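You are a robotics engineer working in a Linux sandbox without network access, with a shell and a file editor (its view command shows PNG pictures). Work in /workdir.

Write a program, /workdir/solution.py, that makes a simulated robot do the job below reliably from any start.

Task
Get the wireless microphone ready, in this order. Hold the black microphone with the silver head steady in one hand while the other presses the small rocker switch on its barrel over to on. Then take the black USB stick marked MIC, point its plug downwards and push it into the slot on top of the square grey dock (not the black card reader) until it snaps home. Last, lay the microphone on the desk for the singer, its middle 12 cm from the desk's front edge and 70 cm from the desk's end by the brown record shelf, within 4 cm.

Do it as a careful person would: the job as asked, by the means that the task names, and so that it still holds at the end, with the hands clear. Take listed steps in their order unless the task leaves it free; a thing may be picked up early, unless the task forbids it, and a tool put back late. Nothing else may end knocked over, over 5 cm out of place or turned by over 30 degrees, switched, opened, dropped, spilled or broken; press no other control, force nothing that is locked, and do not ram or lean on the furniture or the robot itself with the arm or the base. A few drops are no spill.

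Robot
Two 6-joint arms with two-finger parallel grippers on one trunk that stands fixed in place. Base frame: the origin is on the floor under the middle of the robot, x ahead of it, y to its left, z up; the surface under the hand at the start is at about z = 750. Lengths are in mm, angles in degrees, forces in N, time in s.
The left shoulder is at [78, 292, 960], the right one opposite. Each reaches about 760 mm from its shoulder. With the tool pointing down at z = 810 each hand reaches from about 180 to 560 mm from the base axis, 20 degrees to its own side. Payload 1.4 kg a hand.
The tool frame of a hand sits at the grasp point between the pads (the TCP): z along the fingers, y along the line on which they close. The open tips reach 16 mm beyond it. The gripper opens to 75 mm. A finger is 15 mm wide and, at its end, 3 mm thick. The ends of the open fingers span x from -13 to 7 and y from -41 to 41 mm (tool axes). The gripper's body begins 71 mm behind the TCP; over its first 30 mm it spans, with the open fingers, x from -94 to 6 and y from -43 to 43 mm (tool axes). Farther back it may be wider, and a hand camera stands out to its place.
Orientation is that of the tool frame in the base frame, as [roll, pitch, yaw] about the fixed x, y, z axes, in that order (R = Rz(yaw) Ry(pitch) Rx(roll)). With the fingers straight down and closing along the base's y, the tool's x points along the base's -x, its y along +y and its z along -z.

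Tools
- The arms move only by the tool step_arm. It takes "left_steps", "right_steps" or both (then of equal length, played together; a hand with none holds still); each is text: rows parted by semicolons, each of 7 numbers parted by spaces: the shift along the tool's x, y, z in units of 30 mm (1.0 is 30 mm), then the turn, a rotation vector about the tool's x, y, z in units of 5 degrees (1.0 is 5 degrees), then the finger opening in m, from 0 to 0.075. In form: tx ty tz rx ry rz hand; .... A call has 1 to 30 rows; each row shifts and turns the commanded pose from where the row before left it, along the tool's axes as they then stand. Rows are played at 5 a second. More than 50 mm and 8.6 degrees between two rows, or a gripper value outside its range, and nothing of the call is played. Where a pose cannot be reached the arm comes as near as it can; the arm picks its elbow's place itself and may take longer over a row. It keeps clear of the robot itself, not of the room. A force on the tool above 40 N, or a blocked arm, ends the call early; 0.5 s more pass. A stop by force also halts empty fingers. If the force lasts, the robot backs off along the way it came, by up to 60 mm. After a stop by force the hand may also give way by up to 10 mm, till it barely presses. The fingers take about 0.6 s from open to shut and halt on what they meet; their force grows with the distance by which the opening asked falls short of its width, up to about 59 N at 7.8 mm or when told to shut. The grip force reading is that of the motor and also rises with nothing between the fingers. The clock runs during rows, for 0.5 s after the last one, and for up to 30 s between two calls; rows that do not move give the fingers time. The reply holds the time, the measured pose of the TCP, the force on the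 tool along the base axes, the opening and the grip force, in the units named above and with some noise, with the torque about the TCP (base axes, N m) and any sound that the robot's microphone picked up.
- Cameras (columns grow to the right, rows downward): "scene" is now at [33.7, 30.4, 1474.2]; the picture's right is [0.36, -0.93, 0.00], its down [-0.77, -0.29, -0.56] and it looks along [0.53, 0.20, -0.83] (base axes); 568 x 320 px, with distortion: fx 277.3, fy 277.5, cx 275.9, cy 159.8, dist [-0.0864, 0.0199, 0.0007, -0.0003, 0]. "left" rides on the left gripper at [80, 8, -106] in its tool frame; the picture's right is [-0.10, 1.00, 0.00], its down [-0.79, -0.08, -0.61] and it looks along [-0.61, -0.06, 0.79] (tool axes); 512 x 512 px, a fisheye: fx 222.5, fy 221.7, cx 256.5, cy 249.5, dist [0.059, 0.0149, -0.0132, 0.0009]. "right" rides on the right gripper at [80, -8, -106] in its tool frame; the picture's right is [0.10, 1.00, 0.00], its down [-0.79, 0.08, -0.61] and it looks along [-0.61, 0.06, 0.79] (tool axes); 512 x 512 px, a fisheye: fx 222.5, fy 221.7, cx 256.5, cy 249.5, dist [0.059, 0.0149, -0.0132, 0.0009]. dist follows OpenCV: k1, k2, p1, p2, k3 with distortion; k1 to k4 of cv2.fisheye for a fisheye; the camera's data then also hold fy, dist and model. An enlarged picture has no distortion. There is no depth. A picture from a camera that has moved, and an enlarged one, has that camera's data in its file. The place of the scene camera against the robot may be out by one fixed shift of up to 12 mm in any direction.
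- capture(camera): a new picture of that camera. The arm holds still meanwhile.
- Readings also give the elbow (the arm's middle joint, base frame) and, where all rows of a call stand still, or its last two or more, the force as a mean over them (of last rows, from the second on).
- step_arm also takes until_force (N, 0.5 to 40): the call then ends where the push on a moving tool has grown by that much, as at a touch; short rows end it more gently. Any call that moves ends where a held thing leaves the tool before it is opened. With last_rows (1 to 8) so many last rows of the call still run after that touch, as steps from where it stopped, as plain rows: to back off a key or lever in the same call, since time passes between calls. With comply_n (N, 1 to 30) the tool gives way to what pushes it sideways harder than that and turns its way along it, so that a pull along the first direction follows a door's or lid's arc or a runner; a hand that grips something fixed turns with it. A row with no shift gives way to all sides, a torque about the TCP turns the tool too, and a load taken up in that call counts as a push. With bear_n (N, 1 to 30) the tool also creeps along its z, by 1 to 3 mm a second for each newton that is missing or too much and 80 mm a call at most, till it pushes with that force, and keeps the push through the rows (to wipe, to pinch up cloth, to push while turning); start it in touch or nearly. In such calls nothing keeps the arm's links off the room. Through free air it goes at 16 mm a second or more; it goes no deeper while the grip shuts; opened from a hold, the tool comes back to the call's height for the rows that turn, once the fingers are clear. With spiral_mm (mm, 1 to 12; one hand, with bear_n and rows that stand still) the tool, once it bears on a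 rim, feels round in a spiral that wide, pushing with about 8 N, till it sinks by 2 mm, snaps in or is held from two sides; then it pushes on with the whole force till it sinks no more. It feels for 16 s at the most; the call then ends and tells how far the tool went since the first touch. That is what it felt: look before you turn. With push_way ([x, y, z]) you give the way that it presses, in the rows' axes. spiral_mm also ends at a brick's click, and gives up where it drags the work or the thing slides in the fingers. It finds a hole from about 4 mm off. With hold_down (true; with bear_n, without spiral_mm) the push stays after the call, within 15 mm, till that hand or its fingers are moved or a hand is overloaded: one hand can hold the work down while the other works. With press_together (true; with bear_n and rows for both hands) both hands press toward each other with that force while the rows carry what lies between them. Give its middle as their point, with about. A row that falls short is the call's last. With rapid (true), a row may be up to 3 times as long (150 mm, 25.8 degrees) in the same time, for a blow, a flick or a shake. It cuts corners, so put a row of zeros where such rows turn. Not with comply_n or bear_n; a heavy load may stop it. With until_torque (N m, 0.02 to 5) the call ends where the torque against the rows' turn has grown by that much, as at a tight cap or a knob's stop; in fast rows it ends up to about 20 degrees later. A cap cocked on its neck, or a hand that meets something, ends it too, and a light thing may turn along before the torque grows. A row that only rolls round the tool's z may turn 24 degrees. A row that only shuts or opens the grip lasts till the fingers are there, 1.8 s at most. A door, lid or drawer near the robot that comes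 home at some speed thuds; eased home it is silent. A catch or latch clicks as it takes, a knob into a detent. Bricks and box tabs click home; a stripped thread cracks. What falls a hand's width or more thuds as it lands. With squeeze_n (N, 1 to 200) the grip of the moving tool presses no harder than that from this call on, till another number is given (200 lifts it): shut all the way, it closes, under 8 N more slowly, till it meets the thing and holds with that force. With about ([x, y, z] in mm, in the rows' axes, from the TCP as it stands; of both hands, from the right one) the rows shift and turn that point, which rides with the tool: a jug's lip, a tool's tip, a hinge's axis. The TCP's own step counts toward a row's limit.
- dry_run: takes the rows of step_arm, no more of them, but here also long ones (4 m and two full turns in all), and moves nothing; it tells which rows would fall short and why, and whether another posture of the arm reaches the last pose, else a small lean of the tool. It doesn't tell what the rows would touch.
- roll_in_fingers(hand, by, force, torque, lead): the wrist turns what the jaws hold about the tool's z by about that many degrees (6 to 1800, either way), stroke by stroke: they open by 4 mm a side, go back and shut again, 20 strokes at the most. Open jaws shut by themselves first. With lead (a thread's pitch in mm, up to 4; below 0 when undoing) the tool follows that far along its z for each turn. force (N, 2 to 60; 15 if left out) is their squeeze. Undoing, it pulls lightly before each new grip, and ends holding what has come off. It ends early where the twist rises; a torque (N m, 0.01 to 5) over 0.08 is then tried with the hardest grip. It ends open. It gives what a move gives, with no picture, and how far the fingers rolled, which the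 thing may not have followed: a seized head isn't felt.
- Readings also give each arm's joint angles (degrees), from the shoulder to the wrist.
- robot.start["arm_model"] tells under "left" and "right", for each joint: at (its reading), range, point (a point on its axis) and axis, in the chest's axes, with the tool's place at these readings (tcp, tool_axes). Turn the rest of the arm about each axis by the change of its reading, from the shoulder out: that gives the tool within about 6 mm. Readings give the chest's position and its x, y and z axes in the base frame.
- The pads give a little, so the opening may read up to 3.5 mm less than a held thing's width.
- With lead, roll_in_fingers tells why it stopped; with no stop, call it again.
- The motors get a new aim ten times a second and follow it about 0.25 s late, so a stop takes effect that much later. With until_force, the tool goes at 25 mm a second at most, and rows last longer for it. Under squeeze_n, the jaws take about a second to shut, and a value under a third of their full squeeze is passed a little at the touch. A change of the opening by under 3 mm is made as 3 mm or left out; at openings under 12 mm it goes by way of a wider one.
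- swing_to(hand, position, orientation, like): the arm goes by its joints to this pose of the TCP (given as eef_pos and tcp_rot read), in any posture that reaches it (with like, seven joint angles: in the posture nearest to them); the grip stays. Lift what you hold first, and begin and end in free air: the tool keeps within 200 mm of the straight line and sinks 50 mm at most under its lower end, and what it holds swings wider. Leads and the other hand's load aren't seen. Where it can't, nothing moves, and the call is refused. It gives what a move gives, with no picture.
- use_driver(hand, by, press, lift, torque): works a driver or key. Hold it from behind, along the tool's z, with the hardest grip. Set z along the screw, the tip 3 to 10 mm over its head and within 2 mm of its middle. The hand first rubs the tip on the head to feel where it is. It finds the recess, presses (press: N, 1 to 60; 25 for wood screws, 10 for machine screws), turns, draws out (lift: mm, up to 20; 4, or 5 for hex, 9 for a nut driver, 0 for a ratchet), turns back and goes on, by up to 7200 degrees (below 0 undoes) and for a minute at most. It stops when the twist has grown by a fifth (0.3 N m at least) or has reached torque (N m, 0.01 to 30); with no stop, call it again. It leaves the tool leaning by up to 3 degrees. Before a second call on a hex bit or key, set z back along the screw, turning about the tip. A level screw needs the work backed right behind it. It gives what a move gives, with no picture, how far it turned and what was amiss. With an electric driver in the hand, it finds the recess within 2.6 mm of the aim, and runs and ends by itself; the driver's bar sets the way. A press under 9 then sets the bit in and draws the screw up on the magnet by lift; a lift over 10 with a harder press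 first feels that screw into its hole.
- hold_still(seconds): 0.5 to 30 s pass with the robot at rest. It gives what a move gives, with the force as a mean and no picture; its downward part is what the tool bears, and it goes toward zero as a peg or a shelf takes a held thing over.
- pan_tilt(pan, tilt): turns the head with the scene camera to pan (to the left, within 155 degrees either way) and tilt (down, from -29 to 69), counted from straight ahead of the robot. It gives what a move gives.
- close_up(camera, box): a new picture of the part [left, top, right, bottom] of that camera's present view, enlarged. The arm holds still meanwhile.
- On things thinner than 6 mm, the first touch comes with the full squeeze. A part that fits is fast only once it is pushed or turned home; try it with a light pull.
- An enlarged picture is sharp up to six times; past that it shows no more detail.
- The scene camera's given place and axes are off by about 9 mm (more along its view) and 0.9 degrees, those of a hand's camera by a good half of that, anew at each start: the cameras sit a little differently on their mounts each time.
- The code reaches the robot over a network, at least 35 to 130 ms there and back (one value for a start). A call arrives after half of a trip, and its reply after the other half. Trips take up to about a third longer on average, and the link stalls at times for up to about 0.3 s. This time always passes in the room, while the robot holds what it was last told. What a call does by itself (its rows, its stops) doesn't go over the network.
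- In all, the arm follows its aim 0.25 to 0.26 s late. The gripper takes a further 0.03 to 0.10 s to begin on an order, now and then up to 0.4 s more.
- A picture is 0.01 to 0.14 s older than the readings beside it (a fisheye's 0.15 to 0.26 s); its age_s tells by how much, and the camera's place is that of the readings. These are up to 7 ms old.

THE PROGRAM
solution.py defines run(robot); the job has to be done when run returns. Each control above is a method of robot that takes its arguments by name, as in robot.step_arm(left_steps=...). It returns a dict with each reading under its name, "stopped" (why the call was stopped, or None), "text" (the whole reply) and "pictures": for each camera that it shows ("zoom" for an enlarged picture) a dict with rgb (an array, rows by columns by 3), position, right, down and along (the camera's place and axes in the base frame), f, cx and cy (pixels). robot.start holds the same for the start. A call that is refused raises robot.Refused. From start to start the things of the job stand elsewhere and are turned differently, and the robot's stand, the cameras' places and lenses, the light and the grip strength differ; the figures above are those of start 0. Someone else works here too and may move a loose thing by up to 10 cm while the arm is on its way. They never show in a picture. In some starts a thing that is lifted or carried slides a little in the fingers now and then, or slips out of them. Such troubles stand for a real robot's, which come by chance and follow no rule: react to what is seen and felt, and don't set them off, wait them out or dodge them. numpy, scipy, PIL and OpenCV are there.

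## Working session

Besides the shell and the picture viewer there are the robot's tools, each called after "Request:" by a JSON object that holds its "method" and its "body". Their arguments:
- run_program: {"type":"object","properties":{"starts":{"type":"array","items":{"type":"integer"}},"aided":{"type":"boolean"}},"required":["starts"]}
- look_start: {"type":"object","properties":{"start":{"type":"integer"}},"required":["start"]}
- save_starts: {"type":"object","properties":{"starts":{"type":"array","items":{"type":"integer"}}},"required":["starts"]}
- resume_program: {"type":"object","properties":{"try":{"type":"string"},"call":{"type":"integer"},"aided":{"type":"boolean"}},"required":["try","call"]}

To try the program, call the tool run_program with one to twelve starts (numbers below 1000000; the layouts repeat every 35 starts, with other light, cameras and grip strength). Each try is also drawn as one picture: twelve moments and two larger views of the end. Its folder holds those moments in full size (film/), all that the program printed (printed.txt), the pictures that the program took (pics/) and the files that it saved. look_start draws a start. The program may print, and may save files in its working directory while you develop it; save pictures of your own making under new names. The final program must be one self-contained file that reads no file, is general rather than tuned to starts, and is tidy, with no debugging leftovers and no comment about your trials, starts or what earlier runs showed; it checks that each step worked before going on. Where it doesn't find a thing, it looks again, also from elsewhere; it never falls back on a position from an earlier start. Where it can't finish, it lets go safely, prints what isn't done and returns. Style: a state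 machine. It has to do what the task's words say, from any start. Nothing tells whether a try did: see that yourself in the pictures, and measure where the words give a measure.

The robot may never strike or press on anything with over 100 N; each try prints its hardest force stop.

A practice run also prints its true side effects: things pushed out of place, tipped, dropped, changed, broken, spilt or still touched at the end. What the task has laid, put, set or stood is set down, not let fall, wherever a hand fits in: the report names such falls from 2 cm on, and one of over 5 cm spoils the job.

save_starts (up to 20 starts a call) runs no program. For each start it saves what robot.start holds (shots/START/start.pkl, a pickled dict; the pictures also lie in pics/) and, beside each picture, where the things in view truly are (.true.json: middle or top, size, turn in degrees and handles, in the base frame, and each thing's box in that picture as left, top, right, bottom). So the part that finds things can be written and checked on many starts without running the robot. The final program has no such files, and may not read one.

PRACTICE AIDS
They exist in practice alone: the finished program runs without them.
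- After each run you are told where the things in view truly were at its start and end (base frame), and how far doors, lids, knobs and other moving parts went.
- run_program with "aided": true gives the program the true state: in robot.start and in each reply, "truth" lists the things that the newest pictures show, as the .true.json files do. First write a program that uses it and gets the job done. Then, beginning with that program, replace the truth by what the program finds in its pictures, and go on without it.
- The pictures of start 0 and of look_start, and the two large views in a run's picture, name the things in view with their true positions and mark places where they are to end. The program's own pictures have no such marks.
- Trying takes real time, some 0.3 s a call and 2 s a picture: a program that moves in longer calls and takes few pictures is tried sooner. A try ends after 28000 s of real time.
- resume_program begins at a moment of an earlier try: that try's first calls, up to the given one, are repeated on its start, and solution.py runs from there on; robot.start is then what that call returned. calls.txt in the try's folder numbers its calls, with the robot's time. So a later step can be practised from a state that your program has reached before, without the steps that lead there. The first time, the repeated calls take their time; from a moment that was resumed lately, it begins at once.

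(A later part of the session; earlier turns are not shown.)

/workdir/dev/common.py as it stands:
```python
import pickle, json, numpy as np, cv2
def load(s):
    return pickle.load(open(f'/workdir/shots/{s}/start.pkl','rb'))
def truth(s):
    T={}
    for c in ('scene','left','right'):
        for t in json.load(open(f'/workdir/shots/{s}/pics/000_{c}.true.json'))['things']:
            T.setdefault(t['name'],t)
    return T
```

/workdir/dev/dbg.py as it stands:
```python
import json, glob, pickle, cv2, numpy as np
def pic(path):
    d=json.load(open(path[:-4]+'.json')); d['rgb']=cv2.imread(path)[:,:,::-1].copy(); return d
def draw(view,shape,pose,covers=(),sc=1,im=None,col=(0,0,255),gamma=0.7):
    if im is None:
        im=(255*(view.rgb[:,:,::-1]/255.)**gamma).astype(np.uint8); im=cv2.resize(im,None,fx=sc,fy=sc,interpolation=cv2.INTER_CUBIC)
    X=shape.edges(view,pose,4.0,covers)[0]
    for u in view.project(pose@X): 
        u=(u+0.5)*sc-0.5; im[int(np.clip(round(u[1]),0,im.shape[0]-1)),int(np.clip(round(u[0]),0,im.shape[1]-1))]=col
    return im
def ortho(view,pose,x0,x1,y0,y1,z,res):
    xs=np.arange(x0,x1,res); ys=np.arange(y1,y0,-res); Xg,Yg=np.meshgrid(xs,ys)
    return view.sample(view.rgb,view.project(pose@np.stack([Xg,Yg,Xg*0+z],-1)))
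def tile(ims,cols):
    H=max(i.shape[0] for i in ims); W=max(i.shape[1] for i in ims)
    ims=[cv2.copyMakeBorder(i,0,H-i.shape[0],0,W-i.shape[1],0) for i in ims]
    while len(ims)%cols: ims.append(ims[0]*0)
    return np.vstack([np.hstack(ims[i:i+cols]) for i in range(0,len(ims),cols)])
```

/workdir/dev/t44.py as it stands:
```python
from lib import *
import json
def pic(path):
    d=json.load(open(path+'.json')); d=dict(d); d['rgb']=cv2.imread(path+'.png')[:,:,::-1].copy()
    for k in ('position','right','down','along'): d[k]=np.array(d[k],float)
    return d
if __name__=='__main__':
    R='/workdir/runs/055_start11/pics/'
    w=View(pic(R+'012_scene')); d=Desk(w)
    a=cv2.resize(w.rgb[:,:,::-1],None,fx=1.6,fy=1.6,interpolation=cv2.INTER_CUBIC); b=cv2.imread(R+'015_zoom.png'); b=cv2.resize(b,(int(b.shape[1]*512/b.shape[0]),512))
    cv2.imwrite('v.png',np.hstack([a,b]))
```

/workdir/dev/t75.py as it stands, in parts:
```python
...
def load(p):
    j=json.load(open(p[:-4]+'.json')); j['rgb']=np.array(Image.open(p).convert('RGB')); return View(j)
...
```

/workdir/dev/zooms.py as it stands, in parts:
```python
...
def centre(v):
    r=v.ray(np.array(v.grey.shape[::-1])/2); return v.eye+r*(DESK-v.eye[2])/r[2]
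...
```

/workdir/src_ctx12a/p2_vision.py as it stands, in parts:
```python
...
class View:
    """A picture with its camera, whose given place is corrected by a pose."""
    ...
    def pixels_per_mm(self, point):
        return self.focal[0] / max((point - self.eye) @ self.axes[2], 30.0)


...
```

```bash
cd /workdir && cat src/p5*; cat dev/debug.py; cat dev/lib.py; cat dev/build.sh; cat dev/few.py
```

```text
# ---------------------------------------------------------------- choosing poses

SINGERS_PLACE = np.array([700.0, 120.0, 0.0])  # from the desk's corner by the shelf
SHADE = 280  # how far ahead the robot's own shadow lies on the desk
PARKED = {side: leaning(-UP, -AHEAD, 0, np.zeros(3), np.array(place))
          for side, place in (("left", (250, 470, 1030)), ("right", (230, -500, 1030)))}


def optimise(merit, low, high, draws=250):
    """The values between low and high with the best merit, by random draws that close in; and that merit."""
    dice = np.random.default_rng(0)
    low, high = np.array(low, float), np.array(high, float)
    best, top = None, -np.inf
    for width, count in ((None, draws), (0.25, 150), (0.1, 150), (0.04, 150)):
        for _ in range(count):
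            values = np.clip(dice.normal(best, width * (high - low)), low, high) if width else dice.uniform(low, high)
            value = merit(*values)
            if value > top:
                best, top = values, value
    return best, top


def backdrop(lens, points, desk, obstacles):
    """How far the lines of sight past these points keep from all that is not bare, lit desk."""
    sight = unit(points - lens)
    behind = points + sight * ((DESK - points[:, 2]) / np.minimum(sight[:, 2], -0.3))[:, None]
    lines = np.linspace(points, behind, 5)[1:].reshape(-1, 3)
    return min(Balls(lines, np.zeros(len(lines))).gap(obstacles), desk.margin(behind).min(), behind[:, 0].min() - SHADE,
               300 * (-sight[:, 2].max() - 0.45))


def plan_gauging(side, swing, desk, obstacles):
    """Where a hand's camera has the bare desk behind the open fingers."""
    fingers = np.array([(0, y, z) for y in (-40, 40) for z in (16, -10)])

    def tool(x, y):
        place = np.array([x, y, DESK + 70])
        return leaning(-UP, heading(bearing(SHOULDERS[side] - place) + swing), 0, TIP, place)

    def merit(x, y):
        pose = tool(x, y)
        return min(3 * room_for(side, 66, obstacles, pose), backdrop(pose @ LENS, pose @ fingers, desk, obstacles))

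    return tool(*optimise(merit, (280, -300), (560, 300))[0])


def mic_grip(lean, along):
    """The tool across the barrel and leant toward its tail, with the tips below the axis."""
    return leaning(-UP, -AHEAD, lean, TIP, np.array([along + lean / 3, 0, -14.0]))


def neck_grip(lean):
    """The same between the switch and the head, and so shallow that the hand can tilt about the barrel."""
    return leaning(-UP, -AHEAD, lean, TIP, np.array([-3 + lean / 5, 0, -8 - lean / 10]))


def lifted(mic):
    """Just off the desk; the head is held higher, as it sags."""
    return mic.moved(40 * UP, -8 * np.cross(UP, mic.R[:, 0]))


def plan_rest(thing, obstacles):
    """A place near a thing's own with room to lay it down."""
    places = [thing.place.moved((x, y, 0)) for x in range(-30, 31, 10) for y in range(-30, 31, 10)]
    return max(places, key=lambda place: min(thing.body.at(place).gap(obstacles), 25) - thing.place.gap_to(place)[0] / 4)


def plan_laying(mic, grip, place, desk, obstacles):
    """How the microphone is best turned at a place."""

    def laid(yaw):
        return mic.moved((place - mic.p) * [1, 1, 0], yaw * UP)

    def merit(yaw):
        body = MIC_BODY.at(laid(yaw))
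        room = min(room_for("left", 60, obstacles, laid(yaw) @ grip.inv()), body.gap(obstacles), desk.margin(body.centres).min())
        return min(room, 20) - abs(yaw) / 20

    return laid(max(range(-60, 91, 5), key=merit))


def plan_press(mic, hold, desk, obstacles):
    """Where the left hand offers the microphone, and the right hand's pose on the end of its switch."""
    left, right = hand_body(32).at(hold.inv()), hand_body(3)

    def poses(x, y, yaw, roll, twist, tilt, lean):
        offered = lifted(mic.moved((x, y, 0), yaw * UP) @ Pose(R=turn((roll - roll_of(mic)) * AHEAD)))
        return offered, offered @ Pose(PRESS_POINT, turn(tilt * LEFT)) @ leaning(-UP, heading(twist - 90), lean, FINGER_END, np.zeros(3))

    def merit(*values):
        offered, tool = poses(*values)
        reach = min(slack("left", offered @ hold.inv()), slack("right", tool, tool.moved(60 * UP)))
        if reach < 0:
            return reach - 100
        body = MIC_BODY.at(offered)
        way = body + MIC_BODY.at(mic.line_to(offered, np.hypot(*values[:2]) / 1.9 + 1, 90)[0])
        room = min(reach, left.at(offered).gap(right.at(tool)), right.at(tool).gap(obstacles), left.at(offered).height(),
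                   way.gap(obstacles) + 15 - min(5, MIC_BODY.at(mic).gap(obstacles)), desk.margin(body.centres).min())
        behind = body.at(Pose(40 * unit(offered.p - tool @ LENS))).gap(obstacles)
        return min(room, 16) + min(behind, 15) / 5 - np.sum(np.abs(values) / (80, 80, 20, 10, 10, 8, 3))

    return poses(*optimise(merit, (-200, -200, -35, -20, -30, 0, -8), (80, 80, 35, 25, 30, 45, 30), 800)[0])


SEATED = Pose(15 * UP, np.column_stack([-UP, -AHEAD, LEFT]))  # the stick in the dock
PLUG = 27 * AHEAD
PAD = np.array([-3.0, 0.0, 11.5])
STAND_OFF = 45  # from where the right hand closes in on the offered stick
STEEP = 55  # the least lean at which a hand that points along the stick can take it off the desk


def tail_grip(side, lean):
    """The tool on the stick's tail, pointing to the plug and leant toward the side that a roll would turn up."""
    return Pose(R=turn(-side * AHEAD)) @ leaning(AHEAD, UP, lean, PAD, np.array([-13.0, 0, 0]))


def desk_grip(roll, camera, lean, along):
    """The tool across the stick as it lies, with its camera toward the plug (+1) or the tail (-1)."""
    low = 9.5 if roll % 180 else 4.5
    grip = leaning(-UP, camera * AHEAD, lean, TIP, np.array([along, 0, -low]))
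    return Pose(R=turn(-roll * AHEAD)) @ grip.moved(max(0.0, -low - (grip @ HEEL)[2]) * UP)


def room_for(side, opening, obstacles, tool, lift=70):
    """The least of the joints' slack and the hand's clearances, at a pose and above it."""
    reach = slack(side, tool, tool.moved(lift * UP))
    if reach < 0:
        return reach - 100
    hand = hand_body(opening).at(tool)
    return min(reach, hand.gap(obstacles), hand.height() + 12)


CORNERS = [(x, y, 0) for x in (-1, 1) for y in (-1, 1)]
HALF_CORNERS = [(x, y / 2, 0) for x, y, _ in CORNERS]  # less tilt across the slot, where room is short


def entering(corner, share, plug):
    """The stick with its plug at a place on the dock, tipped by a share of the tilt that makes a corner of the plug lead."""
    R = turn(np.cross(UP, corner) * 14 * share) @ SEATED.R
    return Pose(plug - R @ PLUG, R)


def upright(plug):
    return entering(CORNERS[0], 0, plug)


def corner_room(dock, corner, grip, obstacles):
    """The room for the right hand while this corner leads; its camera has to look down on the dock."""
    tool = entering(corner, 1, 0 * UP) @ grip
    return min(room_for("right", 20, obstacles, dock @ tool, 15), ((tool @ LENS)[2] - 25) / 2)


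def plan_corner(dock, hold, drift, tried, obstacles):
    """The corner that is to lead. The arm drags the plug more surely away from its shoulder; but the dock is dragged
    along, and should not drift farther."""
    wanted = (2 * heading(bearing(dock.p - SHOULDERS["right"])) - drift / 6) @ dock.R
    rooms = {corner: corner_room(dock, corner, hold.inv(), obstacles) for corner in CORNERS}
    if max(rooms.values()) < 5:
        rooms.update({corner: corner_room(dock, corner, hold.inv(), obstacles) for corner in HALF_CORNERS})
    roomy = [corner for corner, room in rooms.items() if room >= min(5, max(rooms.values()))]
    return max(roomy, key=lambda corner: min(rooms[corner], 8) + wanted @ corner - 1.5 * tried.count(corner))


def plan_insertion(dock, obstacles, up):
    """For each side of the stick, the right hand's best lean toward it, best first. The side that is up is taken
    straight off the desk."""
    plans = []
    for side in (0, 90, 180, -90):
        for lean in (STEEP,) if side == up else range(20, 56, 5):
            grip = tail_grip(side, lean)
            tipped = max(corner_room(dock, corner, grip, obstacles) for corner in CORNERS)
            room = min(room_for("right", 20, obstacles, dock @ SEATED @ grip, 60), tipped + 2)
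            plans.append((min(room, 20) - abs(lean - 30) / 4, side, lean))
    return sorted(plans, reverse=True)


def plan_handover(left_grip, right_grip, desk, obstacles):
    """Where the left hand offers the stick to the right one."""
    left, right = hand_body(20).at(left_grip), hand_body(54).at(right_grip)
    hands = left + right + right.at(Pose(-STAND_OFF * right_grip.R[:, 2])) + STICK_BODY
    tips = np.array([(0, y, z) for y in (-30, 30) for z in (16, -STAND_OFF)])

    def offered(x, y, height, yaw, pitch, roll):
        return flat((x, y, DESK + height), yaw) @ Pose(R=turn(pitch * LEFT) @ turn(roll * AHEAD))

    def merit(*values):
        stick = offered(*values)
        tool = stick @ right_grip
        reach = min(slack("left", stick @ left_grip), slack("right", tool, tool.moved(-STAND_OFF * tool.R[:, 2])))
        if reach < 0:
            return reach - 100
        body = hands.at(stick)
        room = min(reach, body.gap(obstacles) - 10, body.height() - 5, desk.margin(stick.p) / 3)
        sight = backdrop(stick @ left_grip @ LENS, tool @ tips, desk, obstacles)
        return min(room, 10) + min(room, 20) / 3 + min(sight, 25) / 3 - values[2] / 20

    return offered(*optimise(merit, (300, -150, 25, -30, 0, -60), (500, 100, 110, 130, 75, 60), 1500)[0])


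def plan_waiting(hold, desk, obstacles):
    """Where the right hand holds the stick low over the desk, well to the right of what the head has to see."""

    def tool(x, y, lean):
        plug = np.array([x, y, DESK + 45])
        return leaning(-UP, heading(bearing(SHOULDERS["right"] - plug)), lean, hold @ PLUG, plug)

    def merit(x, y, lean):
        pose = tool(x, y, lean)
        room = min(room_for("right", 20, obstacles, pose), STICK_BODY.at(pose @ hold).gap(obstacles) - 15, desk.margin(pose.p) - 50)
        return min(room, 12) - max(y + 280, 0) / 15 - x / 100

    return tool(*optimise(merit, (290, -400, 0), (460, -100, 35))[0])


def plan_putting_down(near, hold, desk, obstacles):
    """The right hand, leant as far as the desk lets it, with the plug or its fingers on the desk."""

    def tool(x, y, yaw):
        pose = leaning(-UP, heading(yaw), -38, HEEL, np.array([x, y, DESK]))
        return pose.moved(max(0.0, DESK - 4 - (pose @ hold @ PLUG)[2]) * UP)

    def merit(*values):
        pose = tool(*values)
        stick = pose @ hold
        room = min(room_for("right", 40, obstacles, pose), STICK_BODY.at(stick).gap(obstacles) - 20, desk.margin(stick.p) - 50)
        return min(room, 10) - near.gap_to(stick)[0] / 40

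    return tool(*optimise(merit, (260, -350, -90), (520, 50, 150), 500)[0])


def plan_move(stick, side, grip, wanted, desk, obstacles):
    """Where one hand should lay the stick for a wanted (side, grip) to take it; and the room that this leaves."""

    def laid(x, y, yaw):
        return stick_lying((x, y), yaw, round(roll_of(stick) / 90) * 90)

    def merit(*values):
        pose = laid(*values)
        room = min(room_for(side, 40, obstacles, pose @ grip), room_for(wanted[0], 40, obstacles, pose @ wanted[1]),
                   STICK_BODY.at(pose).gap(obstacles) - 20, desk.margin(pose.p) - 50)
        return min(room, 18) - np.dot(stick.gap_to(pose), (1 / 40, 1 / 30))

    values, top = optimise(merit, (*(stick.p[:2] - 200), -180), (*(stick.p[:2] + 200), 180), 800)
    return top, laid(*values)


# ================================================================ debug hooks (dev only)
import pickle, time
np.set_printoptions(precision=1, suppress=True, linewidth=200)
FITS, SHEET = [], []
def _name(shape): return {id(S.solids[0]):n for S,n in ((MIC,'mic'),(STICK,'stick'),(STICK_CLOSE,'stick'),(DOCK,'dock'),(SWITCH_OFF,'off'),(SWITCH_ON,'on'))}.get(id(shape.solids[0]),'other')
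def _pic(v): return dict(rgb=v.rgb,position=v.eye,right=v.axes[0],down=v.axes[1],along=v.axes[2],f=v.focal[0],cx=v.centre[0],cy=v.centre[1])
def note(view,shape,pose,score,guess=None,covers=(),spread=None,radius=None):
    im=(255*(view.rgb[:,:,::-1]/255.)**0.7).astype(np.uint8)
    for u in view.project(pose@shape.edges(view,pose,4.0,covers)[0]):
        if view.shows(u): im[int(round(u[1])),int(round(u[0]))]=(0,0,255)
    cv2.putText(im,f'{len(FITS)} {_name(shape)} {score:.2f} t{LINK[0].readings["t"]:.0f}',(4,20),0,0.7,(255,255,0),2)
    cv2.imwrite(f'fit{len(FITS):02d}.png',im)
    g=guess or pose
    FITS.append(dict(name=_name(shape),pic=_pic(view),pose=(pose.p,pose.R),guess=(g.p,g.R),covers=list(covers),spread=spread,radius=radius,score=score,t=LINK[0].readings['t'],readings={k:v for k,v in LINK[0].readings.items() if k not in('pictures','truth','arm_model')}))
    if guess is not None: LOG.write(f'   fit {len(FITS)-1} {_name(shape)} {score:.2f} {guess.way_to(pose)[0]} {guess.way_to(pose)[1]}\n')
LOG=open('log.txt','w',buffering=1); LINK=[None]
_locate,_find_switch=locate,find_switch
def locate(view,shape,guess,spread,radius,covers=(),**k):
    pose,score=_locate(view,shape,guess,spread,radius,covers,**k)
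    if view.rgb.shape[0]==512: note(view,shape,pose,score,guess,covers,spread,radius)
    return pose,score
def find_switch(view,mic,state,covers,span):
    r=_find_switch(view,mic,state,covers,span); note(view,state,*r,mic); return r
_call=Link.call
def _logged(self,control,**a):
    LINK[0]=self; r=_call(self,control,**a); self.count=getattr(self,'count',0)+1
    if 'truth' in r: self.truth={**getattr(self,'truth',{}),**{t['name']:t for t in r['truth']}}
    seen=self.__dict__.setdefault('seen',{})
    for t in r.get('truth',()):
        if t['name'] in('wireless microphone','microphone receiver','usb dock') and np.linalg.norm(np.array(t['centre'])-seen.get(t['name'],0))>(4 if t['name']=='usb dock' else 8):
            seen[t['name']]=np.array(t['centre']); LOG.write(f"   T {t['name'].split()[-1]} {[int(x) for x in t['centre']]} yaw {t['yaw']} tilt {t.get('tilt')}\n")
    if 'left_eef_pos' in r and control!='hold_still':
        std=('eef_pos','tcp_rot','ft_force','moment','_opening','finger_force','joint angles','elbow','chest','head pan','joints allow','mean force')
        extra=[l for l in r['text'].split('\n') if not any(k in l[:30] for k in std) and not l.startswith('t:')]
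        h='left' if 'left_steps' in a else 'right'; o={k:v for k,v in a.items() if 'steps' not in k}
        LOG.write(f"{self.count} {r['t']:.1f} {h[0]} n{a.get(h+'_steps','').count(';')+1} {o or ''} {r[h+'_eef_pos']} {r[h+'_tcp_rot']} F{r[h+'_ft_force']} o{r[h+'_opening']}/{r[h+'_finger_force']} {extra or ''}\n")
    return r
Link.call=_logged
def tr(job,tag,cam='left'):
    link=job.link
    if 'truth' not in link.robot.start: return
    link.call('capture',camera=cam); t=link.truth; m,s=t['wireless microphone'],t.get('microphone switch'); a=s['axis']; p=job.mic.pose
    say(tag,'true',m['centre'],'tilt',m['tilt'],'roll',round(np.degrees(np.arcsin(a[2]/np.linalg.norm(a)))),'yaw',round(bearing(a))-90,'sw',s['centre'],s['now'],'| believed',p.p,'pitch',round(np.degrees(np.arcsin(p.R[2,0]))),'roll',round(roll_of(p)),'yaw',round(bearing(p.R[:,0])),'sw',p@SWITCH)
peek=note
def say(*a): LOG.write('# '+' '.join(str(x) for x in a)+'\n')
_G=globals(); SNAPS=[0]
class _P(pickle.Pickler):
    def persistent_id(self,o):
        if o is self.robot: return 'robot'
        if isinstance(o,(type,Shape,Balls)):
            for k,v in _G.items():
                if v is o and k[0]!='_' and k not in('Rotation',): return k
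class _U(pickle.Unpickler):
    def persistent_load(self,k): return self.robot if k=='robot' else _G[k]
def _wrap(name):
    f=getattr(Job,name)
    def g(self):
        if not (RESUME and SNAPS[0]==0):
            with open(f'snap{SNAPS[0]}.pkl','wb') as fh: p=_P(fh); p.robot=self.link.robot; p.dump((self,name))
        LOG.write(f'== snap {SNAPS[0]} {name} call {getattr(self.link,"count",0)} t {self.link.readings["t"]}\n'); SNAPS[0]+=1
        try: return f(self)
        except Setback as e: LOG.write(f'!! {name}: {e}\n'); raise
    g.__name__=name; setattr(Job,name,g)
RESUME=globals().get('RESUME')
if 'Job' in _G:
    _names=[n for n in Job.__dict__ if n[0]!='_']
    for _n in _names[_names.index('clear_hands'):]:
        if hasattr(Job.__dict__[_n],'__code__') and Job.__dict__[_n].__code__.co_argcount==1: _wrap(_n)
    if RESUME:
        def _init(self,robot):
            with open(RESUME,'rb') as fh: u=_U(fh); u.robot=robot; job,name=u.load()
            self.__dict__.update(job.__dict__); self.link.readings=robot.start if 'left_eef_pos' in robot.start else self.link.readings; LINK[0]=self.link
            self.clear_hands=lambda: (self.__dict__.pop('clear_hands'),getattr(self,globals().get('GOTO') or name))[1]
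        Job.__init__=_init
_run=run
def run(robot):
    try: _run(robot)
    finally: pickle.dump(FITS,open('fits.pkl','wb'))
import glob,sys
for _f in sorted(glob.glob('/workdir/src/p*.py')): exec(compile(open(_f).read(),_f,'exec'))
np.set_printoptions(precision=1,suppress=True,linewidth=200)
#!/bin/bash
# build.sh [experiment.py] -> solution.py with debug hooks;  build.sh final -> tidy program; build.sh resume RUN N [experiment.py]
cd /workdir
if [ "$1" = final ]; then cat src/p*.py | grep -vE '^\s*(say|tr|peek)\(' > solution.py
elif [ "$1" = resume ]; then R=$(ls -d /workdir/runs/$2*|head -1); (cat src/p*.py ${4:+dev/$4}; echo "RESUME='$R/snap$3.pkl'"; cat dev/debug.py) > solution.py; basename $R; grep "== snap $3 " $R/log.txt
else cat src/p*.py ${1:+dev/$1} dev/debug.py > solution.py; fi
python3 -m py_compile solution.py
MOST_SETBACKS=5
```

```bash
cd /workdir && grep -vE '^[0-9]+ [0-9.]+ [lr] n' runs/082_start133/log.txt | cut -c1-170 | head -190
```

```text
== snap 0 clear_hands call 0 t 0.0
# travel right 0 101 [143, 163]
# travel left 0 102 [160, 160]
== snap 1 survey call 5 t 11.0
# find microphone [586. 161. 750.] 0.84 (array([573.9, 134.5, 771.5]), -70, 0)
# scale 1.0363887789862527
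# find dock [625. -52. 750.] 0.98 (array([611.1, -51.9, 778.6]), -52, 1)
# find MIC stick [457.  20. 750.] 0.91 (array([455. ,  17.4, 754.5]), -46, 0)
# goal [416.6 -48.9 750. ]
== snap 2 gauge_cameras call 11 t 13.5
# travel right 0 22 [163, 62]
   fit 0 other 0.99 [-2.9 -1.5  6.7] [ 0.1  0.  -0. ]
# travel right 0 33 [61, 166]
# travel left 0 22 [160, 62]
   fit 1 other 0.99 [-7.4  7.5  4.9] [0. 0. 0.]
# travel left 0 33 [61, 160]
== snap 3 take_mic call 19 t 43.1
# mic grips [(np.float64(22.634419569056035), 45), (np.float64(21.85346647941876), 30), (np.float64(11.151968937686595), 15), (np.float64(0.1037171439412898), 0)]
# travel left 0 30 [160, 70]
   fit 2 mic 0.97 [-14.4   0.6   1.3] [-0.4 -0.1  0.1]
   fit 3 mic 0.86 [-0.4  0.7 -1. ] [-0.  -0.   0.2]
# touch 2.6
# touched [15.3 -2.  -2.5] [ 0.4  0.1 -0.2] [-0.2 -0.7 -1.1]
== snap 4 offer_mic call 32 t 65.5
!! offer_mic: a move fell short: stopped in row 6 (left hand): the held thing left the tool; the commanded pose is now the measured one
== snap 5 recover call 33 t 68.5
# travel left 0 36 [77, 160]
== snap 6 survey call 37 t 77.6
# find microphone [573.9 134.5 771.5] 0.91 (array([569.8, 119.5, 771.5]), -66, 0)
# find dock [611.1 -51.9 778.6] 0.98 (array([611. , -52. , 778.7]), -52, 1)
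# find MIC stick [455.   17.4 754.5] 0.92 (array([454.8,  17.4, 754.5]), -46, 0)
# goal [416.6 -48.9 750. ]
== snap 7 gauge_cameras call 43 t 79.8
== snap 8 take_mic call 43 t 79.8
# mic grips [(np.float64(24.287077633116496), 45), (np.float64(25.599769919429416), 30), (np.float64(13.082720711569307), 15), (np.float64(0.41458389649066224), 0)]
# travel left 0 30 [159, 70]
   fit 4 mic 0.92 [-10.5   2.3   2.3] [-0.4 -0.2  0.2]
   fit 5 mic 0.84 [-0.3  0.9 -0.8] [-0.  -0.   0.2]
# touch 1.3
# touched [11.4 -3.8 -2.4] [ 0.4  0.2 -0.4] [ 0.6 -0.1  0.5]
== snap 9 offer_mic call 57 t 110.4
!! offer_mic: a move fell short: stopped in row 10 (left hand): the held thing left the tool; the commanded pose is now the measured one
== snap 10 recover call 58 t 114.1
# travel left 0 41 [82, 160]
== snap 11 survey call 62 t 123.7
# find microphone [569.8 119.5 771.5] 0.96 (array([550.3,  81.7, 771.5]), -62, 0)
# find dock [611.  -52.  778.7] 0.95 (array([611.2, -52.1, 778.5]), -53, 1)
# find MIC stick [454.8  17.4 754.5] 0.92 (array([454.8,  17.4, 754.5]), -46, 0)
# goal [416.6 -48.9 750. ]
== snap 12 gauge_cameras call 68 t 125.9
== snap 13 take_mic call 68 t 125.9
# mic grips [(np.float64(22.891552472865783), 45), (np.float64(33.38185159228529), 30), (np.float64(18.085214522652482), 15), (np.float64(2.9550045567971566), 0)]
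# travel left 0 30 [160, 70]
   fit 6 mic 0.97 [-12.    0.3   2.5] [-0.3 -0.1  0. ]
   fit 7 mic 0.92 [-1.8 -0.1  0. ] [ 0.4  0.2 -0.3]
# touch 0.1
# touched [13.5 -0.3 -2.9] [-0.2 -0.1  0.2] [-1.   0.3  0.4]
== snap 14 offer_mic call 83 t 157.6
# travel right 0 3 [166, 5]
   fit 8 mic 0.97 [-15.9  -0.7  -2.4] [3.5 1.3 1.5]
   fit 9 mic 0.94 [ 0.3  0.3 -0.5] [-0.4 -0.2 -0.2]
   fit 10 off 0.44 [1.4 1.2 0.7] [-14.   47.9 -11. ]
   fit 11 on 0.45 [ 2.7 -1.3  1.5] [-12.6  43.   -9.9]
!! offer_mic: the switch faces away
== snap 15 recover call 91 t 172.8
# travel right 0 36 [46, 174]
# travel left -3 3 [37, 36]
# travel left 0 9 [34, 164]
== snap 16 survey call 104 t 205.5
# find microphone [550.3 101.7 771.5] 0.93 (array([553.8, 102.6, 771.5]), -62, 0)
# find dock [611.2 -52.1 778.5] 0.95 (array([611.1, -52.1, 778.6]), -53, 1)
# find MIC stick [454.8  17.4 754.5] 0.92 (array([454.8,  17.4, 754.5]), -46, 0)
# goal [416.6 -48.9 750. ]
== snap 17 roll_mic call 110 t 207.7
# travel left 0 31 [165, 71]
   fit 12 mic 0.97 [0.2 2.1 2.4] [-0.2 -0.1  0.3]
   fit 13 mic 0.98 [ 0.3 -0.  -2.3] [-0.2 -0.1  0.2]
# touch -0.4
# touched [13.2 -3.  -2.7] [ 0.1  0.1 -0.2] [ 1.6 -1.2 -0. ]
# travel left 0 12 [28, 163]
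== snap 18 survey call 153 t 295.7
# find microphone [553.8 102.6 771.5] 0.93 (array([551.2, 118.5, 771.5]), -60, 0)
# find dock [611.1 -52.1 778.6] 0.98 (array([611. , -52. , 778.7]), -52, 1)
# find MIC stick [454.8  17.4 754.5] 0.92 (array([454.8,  17.4, 754.5]), -46, 0)
# goal [416.6 -48.9 750. ]
== snap 19 gauge_cameras call 159 t 297.9
== snap 20 take_mic call 159 t 297.9
# mic grips [(np.float64(25.41252069731513), 45), (np.float64(35.5590808006913), 30), (np.float64(21.004197592198697), 15), (np.float64(6.534549673834234), 0)]
# travel left 0 30 [162, 70]
   fit 14 mic 0.98 [ 0.2 -2.4 -1.5] [-0.8 -0.5 -0.8]
   fit 15 mic 0.91 [-0.2 -0.2 -0.4] [ 0.2  0.1 -0. ]
# touch 2.5
# touched [13.4 -2.1 -2.5] [0.8 0.5 0.6] [ 0.1 -0.1  1.2]
== snap 21 offer_mic call 174 t 329.8
# travel right 0 3 [173, 19]
   fit 16 mic 0.91 [-16.8   1.4  -5.5] [3.1 1.9 0.3]
   fit 17 mic 0.89 [ 0.   0.3 -0.5] [-0.1 -0.1 -0.1]
   fit 18 off 0.38 [ 1.8 -3.9  0.6] [ 36.8 -61.   13.8]
   fit 19 on 0.32 [ 1.9 -2.5  0.7] [-8.9 14.8 -3.3]
!! offer_mic: the switch faces away
== snap 22 recover call 182 t 345.7
# travel right 0 34 [49, 174]
# travel left -3 3 [38, 39]
# travel left 0 9 [32, 162]
== snap 23 survey call 194 t 377.9
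# find microphone [551.2 118.5 771.5] 0.93 (array([551.5, 120.2, 771.5]), -61, 0)
# find dock [611.  -52.  778.7] 0.98 (array([611. , -52. , 778.7]), -52, 1)
# find MIC stick [454.8  17.4 754.5] 0.92 (array([454.8,  17.4, 754.5]), -46, 0)
# goal [416.6 -48.9 750. ]
== snap 24 roll_mic call 200 t 380.1
# travel left 0 31 [163, 71]
   fit 20 mic 0.97 [-1.5  1.9  2.5] [1.1 0.7 0.6]
   fit 21 mic 0.97 [-0.7 -2.  -1.4] [-0.2 -0.1  0.1]
# touch -0.7
# touched [14.4 -0.1 -2.9] [-0.1 -0.1 -0.1] [ 1.1 -0.5  0.5]
# travel left 0 12 [29, 165]
== snap 25 survey call 242 t 466.8
# find microphone [551.5 120.2 771.5] 0.95 (array([548.1, 129.4, 771.5]), -58, 0)
# find dock [611.  -52.  778.7] 0.98 (array([611. , -52. , 778.7]), -52, 1)
# find MIC stick [454.8  17.4 754.5] 0.92 (array([454.8,  17.4, 754.5]), -46, 0)
# goal [416.6 -48.9 750. ]
== snap 26 gauge_cameras call 248 t 469.1
== snap 27 take_mic call 248 t 469.1
# mic grips [(np.float64(24.80206040011808), 45), (np.float64(38.31685635081135), 30), (np.float64(23.674758191351483), 15), (np.float64(8.855613388472609), 0)]
# travel left 0 30 [166, 70]
   fit 22 mic 0.94 [ 2.2 -1.1 -2.5] [-1.4 -0.9 -0.4]
   fit 23 mic 0.88 [ 0.3 -0.3  0.1] [ 0.2  0.1 -0.1]
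# touch 3.4
# touched [13.1 -1.4 -2.5] [1.1 0.7 0.4] [ 0.5 -0.7  1.5]
== snap 28 offer_mic call 263 t 500.8
# travel right 0 3 [172, 20]
   fit 24 mic 0.96 [-17.4   0.3  -5.7] [3.7 2.4 0.5]
   fit 25 mic 0.86 [ 0.5  0.6 -0.9] [-0.3 -0.2 -0.3]
   fit 26 off 0.64 [-1.  -0.4 -0.6] [-19.6  31.2  -7.4]
   fit 27 on 0.39 [-1.8 -0.5 -1.1] [-21.8  34.6  -8.1]
== snap 29 press_switch call 272 t 517.7
   fit 28 mic 0.88 [0.6 2.3 1.3] [-0.2 -0.   0.5]
   fit 29 off 0.65 [ 1.2 -0.5  1. ] [-13.2  21.1  -5.1]
   fit 30 on 0.57 [ 1.8 -0.2  1.4] [-11.4  18.3  -4.4]
   fit 31 mic 0.78 [-0.4  2.   0.7] [-0.3 -0.2  0. ]
   fit 32 off 0.25 [0.  1.9 0.7] [-3.2  5.2 -1.3]
   fit 33 on 0.33 [-0.9  3.6  0.6] [-3.6  5.9 -1.5]
# tip [ 0.3 -1.2  5.4]
   fit 34 mic 0.93 [-0.9 -1.9 -1.5] [2.6 1.9 1.2]
   fit 35 off 0.39 [ 1.  -0.8  0.5] [-12.9  20.2  -3.4]
   fit 36 on 0.44 [0.5 2.  1. ] [-11.9  18.7  -3.2]
== snap 30 press_switch call 294 t 541.2
   fit 37 mic 0.90 [ 0.6 -0.7  0.4] [-0.2 -0.1 -0. ]
   fit 38 off 0.52 [ 1.5 -0.9  0.9] [-13.6  21.5  -3.8]
   fit 39 on 0.65 [ 1.5 -1.2  0.8] [-13.8  21.7  -3.8]
   fit 40 mic 0.82 [0.5 1.7 0.3] [-0.4 -0.2  0. ]
   fit 41 off 0.39 [ 1.5 -0.9  0.9] [-2.   3.3 -0.6]
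   fit 42 on 0.27 [0.  0.6 0.3] [-1.1  1.8 -0.3]
# tip [-1.7 -2.   4.8]
   fit 43 mic 0.92 [-0.8 -0.9 -1.1] [0.8 0.6 0.1]
   fit 44 off 0.47 [ 2.  -0.1  1.5] [-11.6  18.3  -3.1]
   fit 45 on 0.44 [0.6 0.5 0.6] [-14.4  22.5  -3.8]
== snap 31 press_switch call 317 t 564.2
   fit 46 mic 0.90 [ 1.5 -0.4 -0.1] [ 0.  0. -0.]
   fit 47 off 0.53 [1.1 0.9 1.2] [-11.7  18.4  -3.1]
   fit 48 on 0.64 [ 2.3 -0.9  1.5] [-11.6  18.2  -3.1]
   fit 49 mic 0.78 [-0.8  1.3  0.8] [-0.3 -0.2  0.1]
   fit 50 off 0.32 [0.5 1.2 1. ] [-3.5  5.6 -1. ]
   fit 51 on 0.36 [-0.3  2.9  1. ] [-3.9  6.2 -1.1]
# tip [ 2.9 -0.2  7.4]
   fit 52 mic 0.92 [ 0.7  0.  -1.7] [1.  0.7 0.4]
   fit 53 off 0.50 [ 2.  -0.1  1.6] [-11.5  18.1  -2.7]
   fit 54 on 0.49 [ 3.6 -2.9  1.5] [-12.3  19.2  -2.9]
== snap 32 press_switch call 336 t 583.5
   fit 55 mic 0.89 [-0.3  1.   1. ] [-0.3 -0.2 -0.1]
   fit 56 off 0.48 [0.3 0.9 0.7] [-13.9  21.8  -3.5]
   fit 57 on 0.53 [ 1.3 -0.6  0.8] [-14.2  22.2  -3.5]
   fit 58 mic 0.82 [ 0.7  0.4 -0.1] [-0.3 -0.2  0.1]
   fit 59 off 0.30 [0.  2.5 1. ] [-3.9  6.2 -1.1]
   fit 60 on 0.35 [0.7 0.2 0.6] [-2.3  3.6 -0.6]
!! press_switch: the switch faces away
== snap 33 recover call 344 t 591.0
# travel right 0 23 [29, 174]
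# travel left -3 4 [38, 40]
# travel left 0 9 [33, 163]
== snap 34 survey call 356 t 621.4
# find microphone [548.1 129.4 771.5] 0.93 (array([551.4, 129.8, 771.5]), -58, 0)
# find dock [611.  -52.  778.7] 0.98 (array([611. , -52. , 778.7]), -52, 1)
# find MIC stick [454.8  17.4 754.5] 0.92 (array([454.8,  17.4, 754.5]), -46, 0)
# goal [416.6 -48.9 750. ]
== snap 35 roll_mic call 362 t 623.6
# travel left 0 31 [163, 71]
   fit 61 mic 0.97 [-1.7  2.5  1.5] [1.3 0.8 0.3]
   fit 62 mic 0.98 [-1.  -1.5 -0.6] [-0.1 -0.  -0.1]
# touch -0.3
```

```bash
cd /workdir && cat dev/sheet.py dev/ed.py dev/brief.sh dev/presses.py dev/e74.py; sed -n '/^def refine/,/^def search/p' src/p2*
```

```text
import sys,glob,cv2,numpy as np
from dbg import tile
run=sorted(glob.glob(f'/workdir/runs/{sys.argv[1]}*'))[0]; cols=int(sys.argv[2]); sc=float(sys.argv[3])
fs=[f'{run}/fit{int(k):02d}.png' for k in sys.argv[4:]] or sorted(glob.glob(run+'/fit*.png'))
cv2.imwrite('/workdir/dev/v.png',tile([cv2.resize(cv2.imread(f),None,fx=sc,fy=sc,interpolation=cv2.INTER_AREA) for f in fs],cols))
import glob
def sub(part,old,new):
    path=glob.glob(f'/workdir/src/p{part}*.py')[0] if isinstance(part,int) else part
    s=open(path).read(); assert s.count(old)==1,(path,old,s.count(old)); open(path,'w').write(s.replace(old,new))
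def between(part,first,last,new):
    path=glob.glob(f'/workdir/src/p{part}*.py')[0] if isinstance(part,int) else part
    s=open(path).read(); a=s.index(first); b=s.index(last,a+1) if last else len(s); open(path,'w').write(s[:a]+new+s[b:])
#!/bin/bash
# brief.sh RUN: states with their weakest fits, setbacks and key notes
cd /workdir; for R in $(ls -d runs/$1*); do echo "--- $R"; python3 - $R <<'PY'
import sys,re
out=[];cur=None
for l in open(sys.argv[1]+'/log.txt'):
    l=re.sub(r'\s+',' ',l.strip()).replace('[ ','[').replace(' ]',']')
    if l.startswith('=='):
        w=l.split(); out.append(f'\n{w[2]}:{w[3]}@{w[5]}')
    elif l.startswith('fit'):
        w=l.split(); out.append(f' {w[1]}{w[2][:2]}{w[3][1:]}')
    elif l.startswith('!!'): out.append(' '+l[:150])
    elif l.startswith(('# insertion','# move','# miss','# upright','# pressed')): out.append(' <'+l[2:75]+'>')
    elif l.startswith('# find'): out.append(' f'+l.split(']')[1].split()[0])
print(''.join(out).replace('\n',' | '))
PY
done
import sys,glob,re
for run in sys.argv[1:]:
  for R in sorted(glob.glob(f'/workdir/runs/{run}*')):
    try: text=open(R+'/log.txt').read()
    except: continue
    for block in text.split('== snap')[1:]:
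        if block.split()[1]!='press_switch': continue
        offs=re.findall(r'fit \d+ off (\S+) (\[.*?\])',block); p=re.search(r'# pressed (\(.*?\))',block); tip=re.search(r'# tip (.*)',block)
        ons=re.findall(r'fit \d+ on (\S+)',block)
        print(R.split('/')[-1].replace('_start','/'),' '.join(re.sub(r'\s+',' ',a+b) for a,b in offs[:2]),'tip',tip and re.sub(r'\s+',' ',tip[1]),p and p[1],'click' if 'click' in block else '-',offs[-1][0] if offs else '',ons[-1] if ons else '')
MOST_SETBACKS=7
Job.roll_due=0
Job.goal=property(lambda self:self.desk.corner@SINGERS_PLACE)
Job.take_stick=lambda self:None
def _tr(job,tag,cam='left'):
    link=job.link; link.truth={}; link.call('capture',camera='left'); link.call('capture',camera='scene'); link.call('capture',camera='right')
    m,s=link.truth.get('wireless microphone'),link.truth.get('microphone switch'); r=None
    if m and s:
        d=job.mic.place.R.T@(np.array(s['centre'])-m['centre']); r=round(np.degrees(np.arctan2(-d[1],d[2])))
    say(tag,m and m['centre'],'roll',r,'open',job.left.opening)
_r=Job.roll_mic
def roll_mic(self):
    global tr
    tr=_tr; say('due',self.roll_due); _tr(self,'stroke before'); n=_r(self); _tr(self,'stroke after'); return n
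Job.roll_mic=roll_mic
def refine(view, shape, pose, guess, spread, covers=(), reaches=(2, 1.4, 1, 0.7, 0.5)):
    """Fits the shape's edges to the picture. spread: how far the guess may be off along and about its axes."""
    prior = np.kron(np.eye(2), guess.R.T) / np.array(spread, float)[:, None]
    for reach in np.maximum(2, np.array(reaches) * view.pixels_per_mm(pose.p)):
        X, normal, tone = shape.edges(view, pose, 4.0, covers)
        uv = view.project(pose @ X)
        X, uv, normal, tone = (column[view.shows(uv)] for column in (X, uv, normal, tone))
        if len(X) < 12:
            return pose, 0.0
        gap, strength = nearest_edges(view, uv, normal, tone, reach)
        slope = np.column_stack([
            np.sum((view.project(pose.moved(d[:3], d[3:]) @ X) - uv) * normal, axis=1) / 0.01
            for d in 0.01 * np.eye(6)])
        trust = np.clip(strength / 0.4, 0, 1)
        off, step = np.concatenate(guess.way_to(pose)), np.zeros(6)
        for width in (reach, reach / 2, reach / 3, reach / 4):
            weight = trust / (1 + ((gap - slope @ step) / width) ** 2) ** 2 / max(4.0, reach ** 2)
            system = slope.T @ (slope * weight[:, None]) + prior.T @ prior
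            step = np.linalg.solve(system, slope.T @ (gap * weight) - prior.T @ prior @ off)
        pose = pose.moved(step[:3], step[3:])
    change = rises(view, view.project(pose @ X), normal, tone, np.array([-reach, reach]), 1)
    return pose, float(np.mean(np.tanh(change / 0.6)))


def search(view, shape, guesses, radius, covers=(), keep=3, grain=1.2):
```

```bash
cd /workdir/dev && python3 sheet.py 082_start133 4 0.7 2 3 4 5 6 7 12 13 14 15 22 23
```

```text
(no output)
```

View /workdir/dev/v.png

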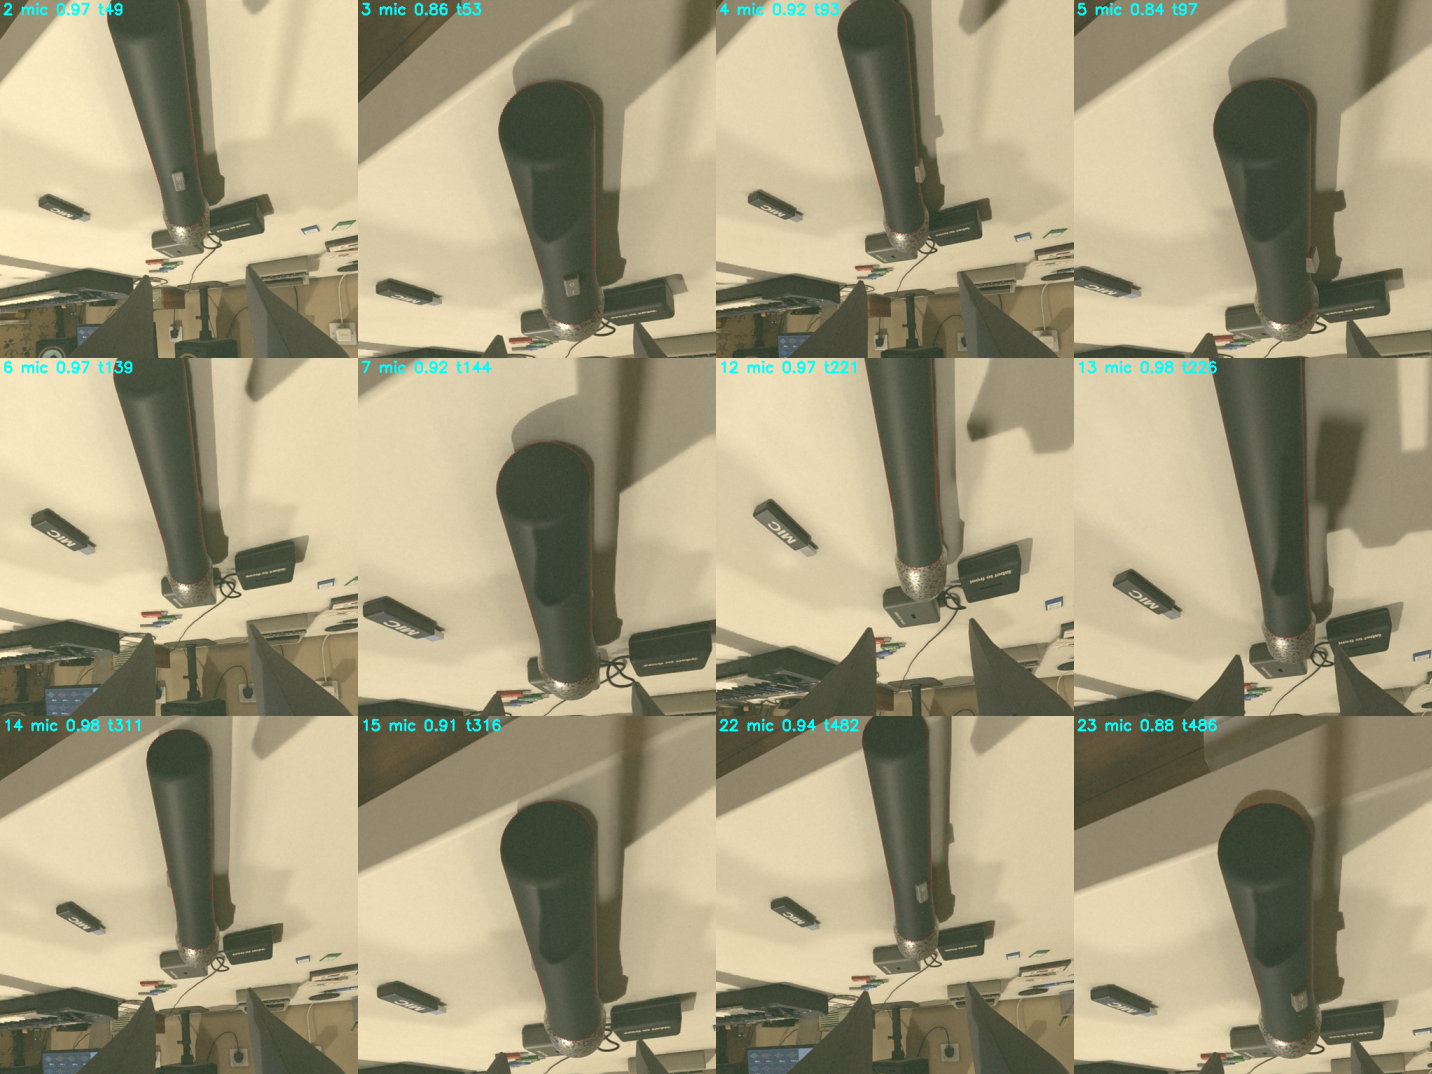

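```bash
cd /workdir/dev && cat zooms.py; ls ../runs/082_start133/pics | head -20; grep -n close_up ../runs/082_start133/calls.txt | grep scene | head -30 | cut -c1-120
```

```text
from t44 import *
from common import truth
import glob,re,os
def centre(v):
    r=v.ray(np.array(v.grey.shape[::-1])/2); return v.eye+r*(DESK-v.eye[2])/r[2]
def zooms(name,span,runs='*',per=2):
    """first zooms of each run that are centred on the thing, with about that vertical span in mm"""
    out=[]
    for R in sorted(glob.glob(f'/workdir/runs/{runs}_start*')):
        s=int(R.split('start')[1]); T=truth(s%35); n=0
        if name not in T: continue
        for j in sorted(glob.glob(R+'/pics/*_zoom.json')):
            d=json.load(open(j))
            if d['position'][2]<1400: continue
            p=pic(j[:-5]); v=View(p); c=centre(v); mm=v.grey.shape[0]/v.pixels_per_mm(c)
            if np.linalg.norm(v.at_height(c,T[name]['centre'][2])-T[name]['centre'])<55 and span[0]<mm<span[1]:
                out.append((os.path.basename(R),j[:-5],c,T[name])); n+=1
                if n>=per: break
    return out
if __name__=='__main__':
    z=zooms('usb dock',(130,260),per=1); import pickle
    seen={}
    for r in z: seen[r[0].split('start')[1]+'/'+r[0][:2]]=r
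    pickle.dump(list(seen.values()),open('dockz.pkl','wb')); print(len(z),[r[0] for r in seen.values()])
000_left.json
000_left.png
000_right.json
000_right.png
000_scene.json
000_scene.png
010_scene.json
010_scene.png
011_zoom.json
011_zoom.png
012_zoom.json
012_zoom.png
013_zoom.json
013_zoom.png
018_zoom.json
018_zoom.png
024_zoom.json
024_zoom.png
030_zoom.json
030_zoom.png
```

```bash
cd /workdir/dev && cat t44.py | head -20; cat > t90.py <<'E'
from zooms import *
from dbg import tile
R='/workdir/runs/082_start133'
out=[]
for j in sorted(glob.glob(R+'/pics/*_zoom.json')):
    d=json.load(open(j))
    if d['position'][2]<1400: continue
    p=pic(j[:-5]); v=View(p); c=centre(v)
    if c[1]>60 and c[0]>500:
        print(j[-13:],c,p['rgb'].shape,round(v.pixels_per_mm(c),2)); out.append(p['rgb'][:,:,::-1].copy())
cv2.imwrite('v.png',tile(out[:6],3))
E
python3 t90.py
```

```text
from lib import *
import json
def pic(path):
    d=json.load(open(path+'.json')); d=dict(d); d['rgb']=cv2.imread(path+'.png')[:,:,::-1].copy()
    for k in ('position','right','down','along'): d[k]=np.array(d[k],float)
    return d
if __name__=='__main__':
    R='/workdir/runs/055_start11/pics/'
    w=View(pic(R+'012_scene')); d=Desk(w)
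    a=cv2.resize(w.rgb[:,:,::-1],None,fx=1.6,fy=1.6,interpolation=cv2.INTER_CUBIC); b=cv2.imread(R+'015_zoom.png'); b=cv2.resize(b,(int(b.shape[1]*512/b.shape[0]),512))
    cv2.imwrite('v.png',np.hstack([a,b]))
011_zoom.json [583.5 163.5 750. ] (319, 568, 3) 1.58
053_zoom.json [584.5 140.5 750. ] (319, 568, 3) 1.58
085_zoom.json [580.6 124.9 750. ] (319, 568, 3) 1.59
135_zoom.json [560.7 105.6 750. ] (319, 568, 3) 1.59
190_zoom.json [565.2 108.1 750. ] (319, 568, 3) 1.59
235_zoom.json [562.1 122.6 750. ] (319, 568, 3) 1.61
287_zoom.json [562.  124.4 750. ] (319, 568, 3) 1.62
406_zoom.json [559.2 133.7 750. ] (319, 568, 3) 1.59
457_zoom.json [561.5 134.  750. ] (319, 568, 3) 1.61
```

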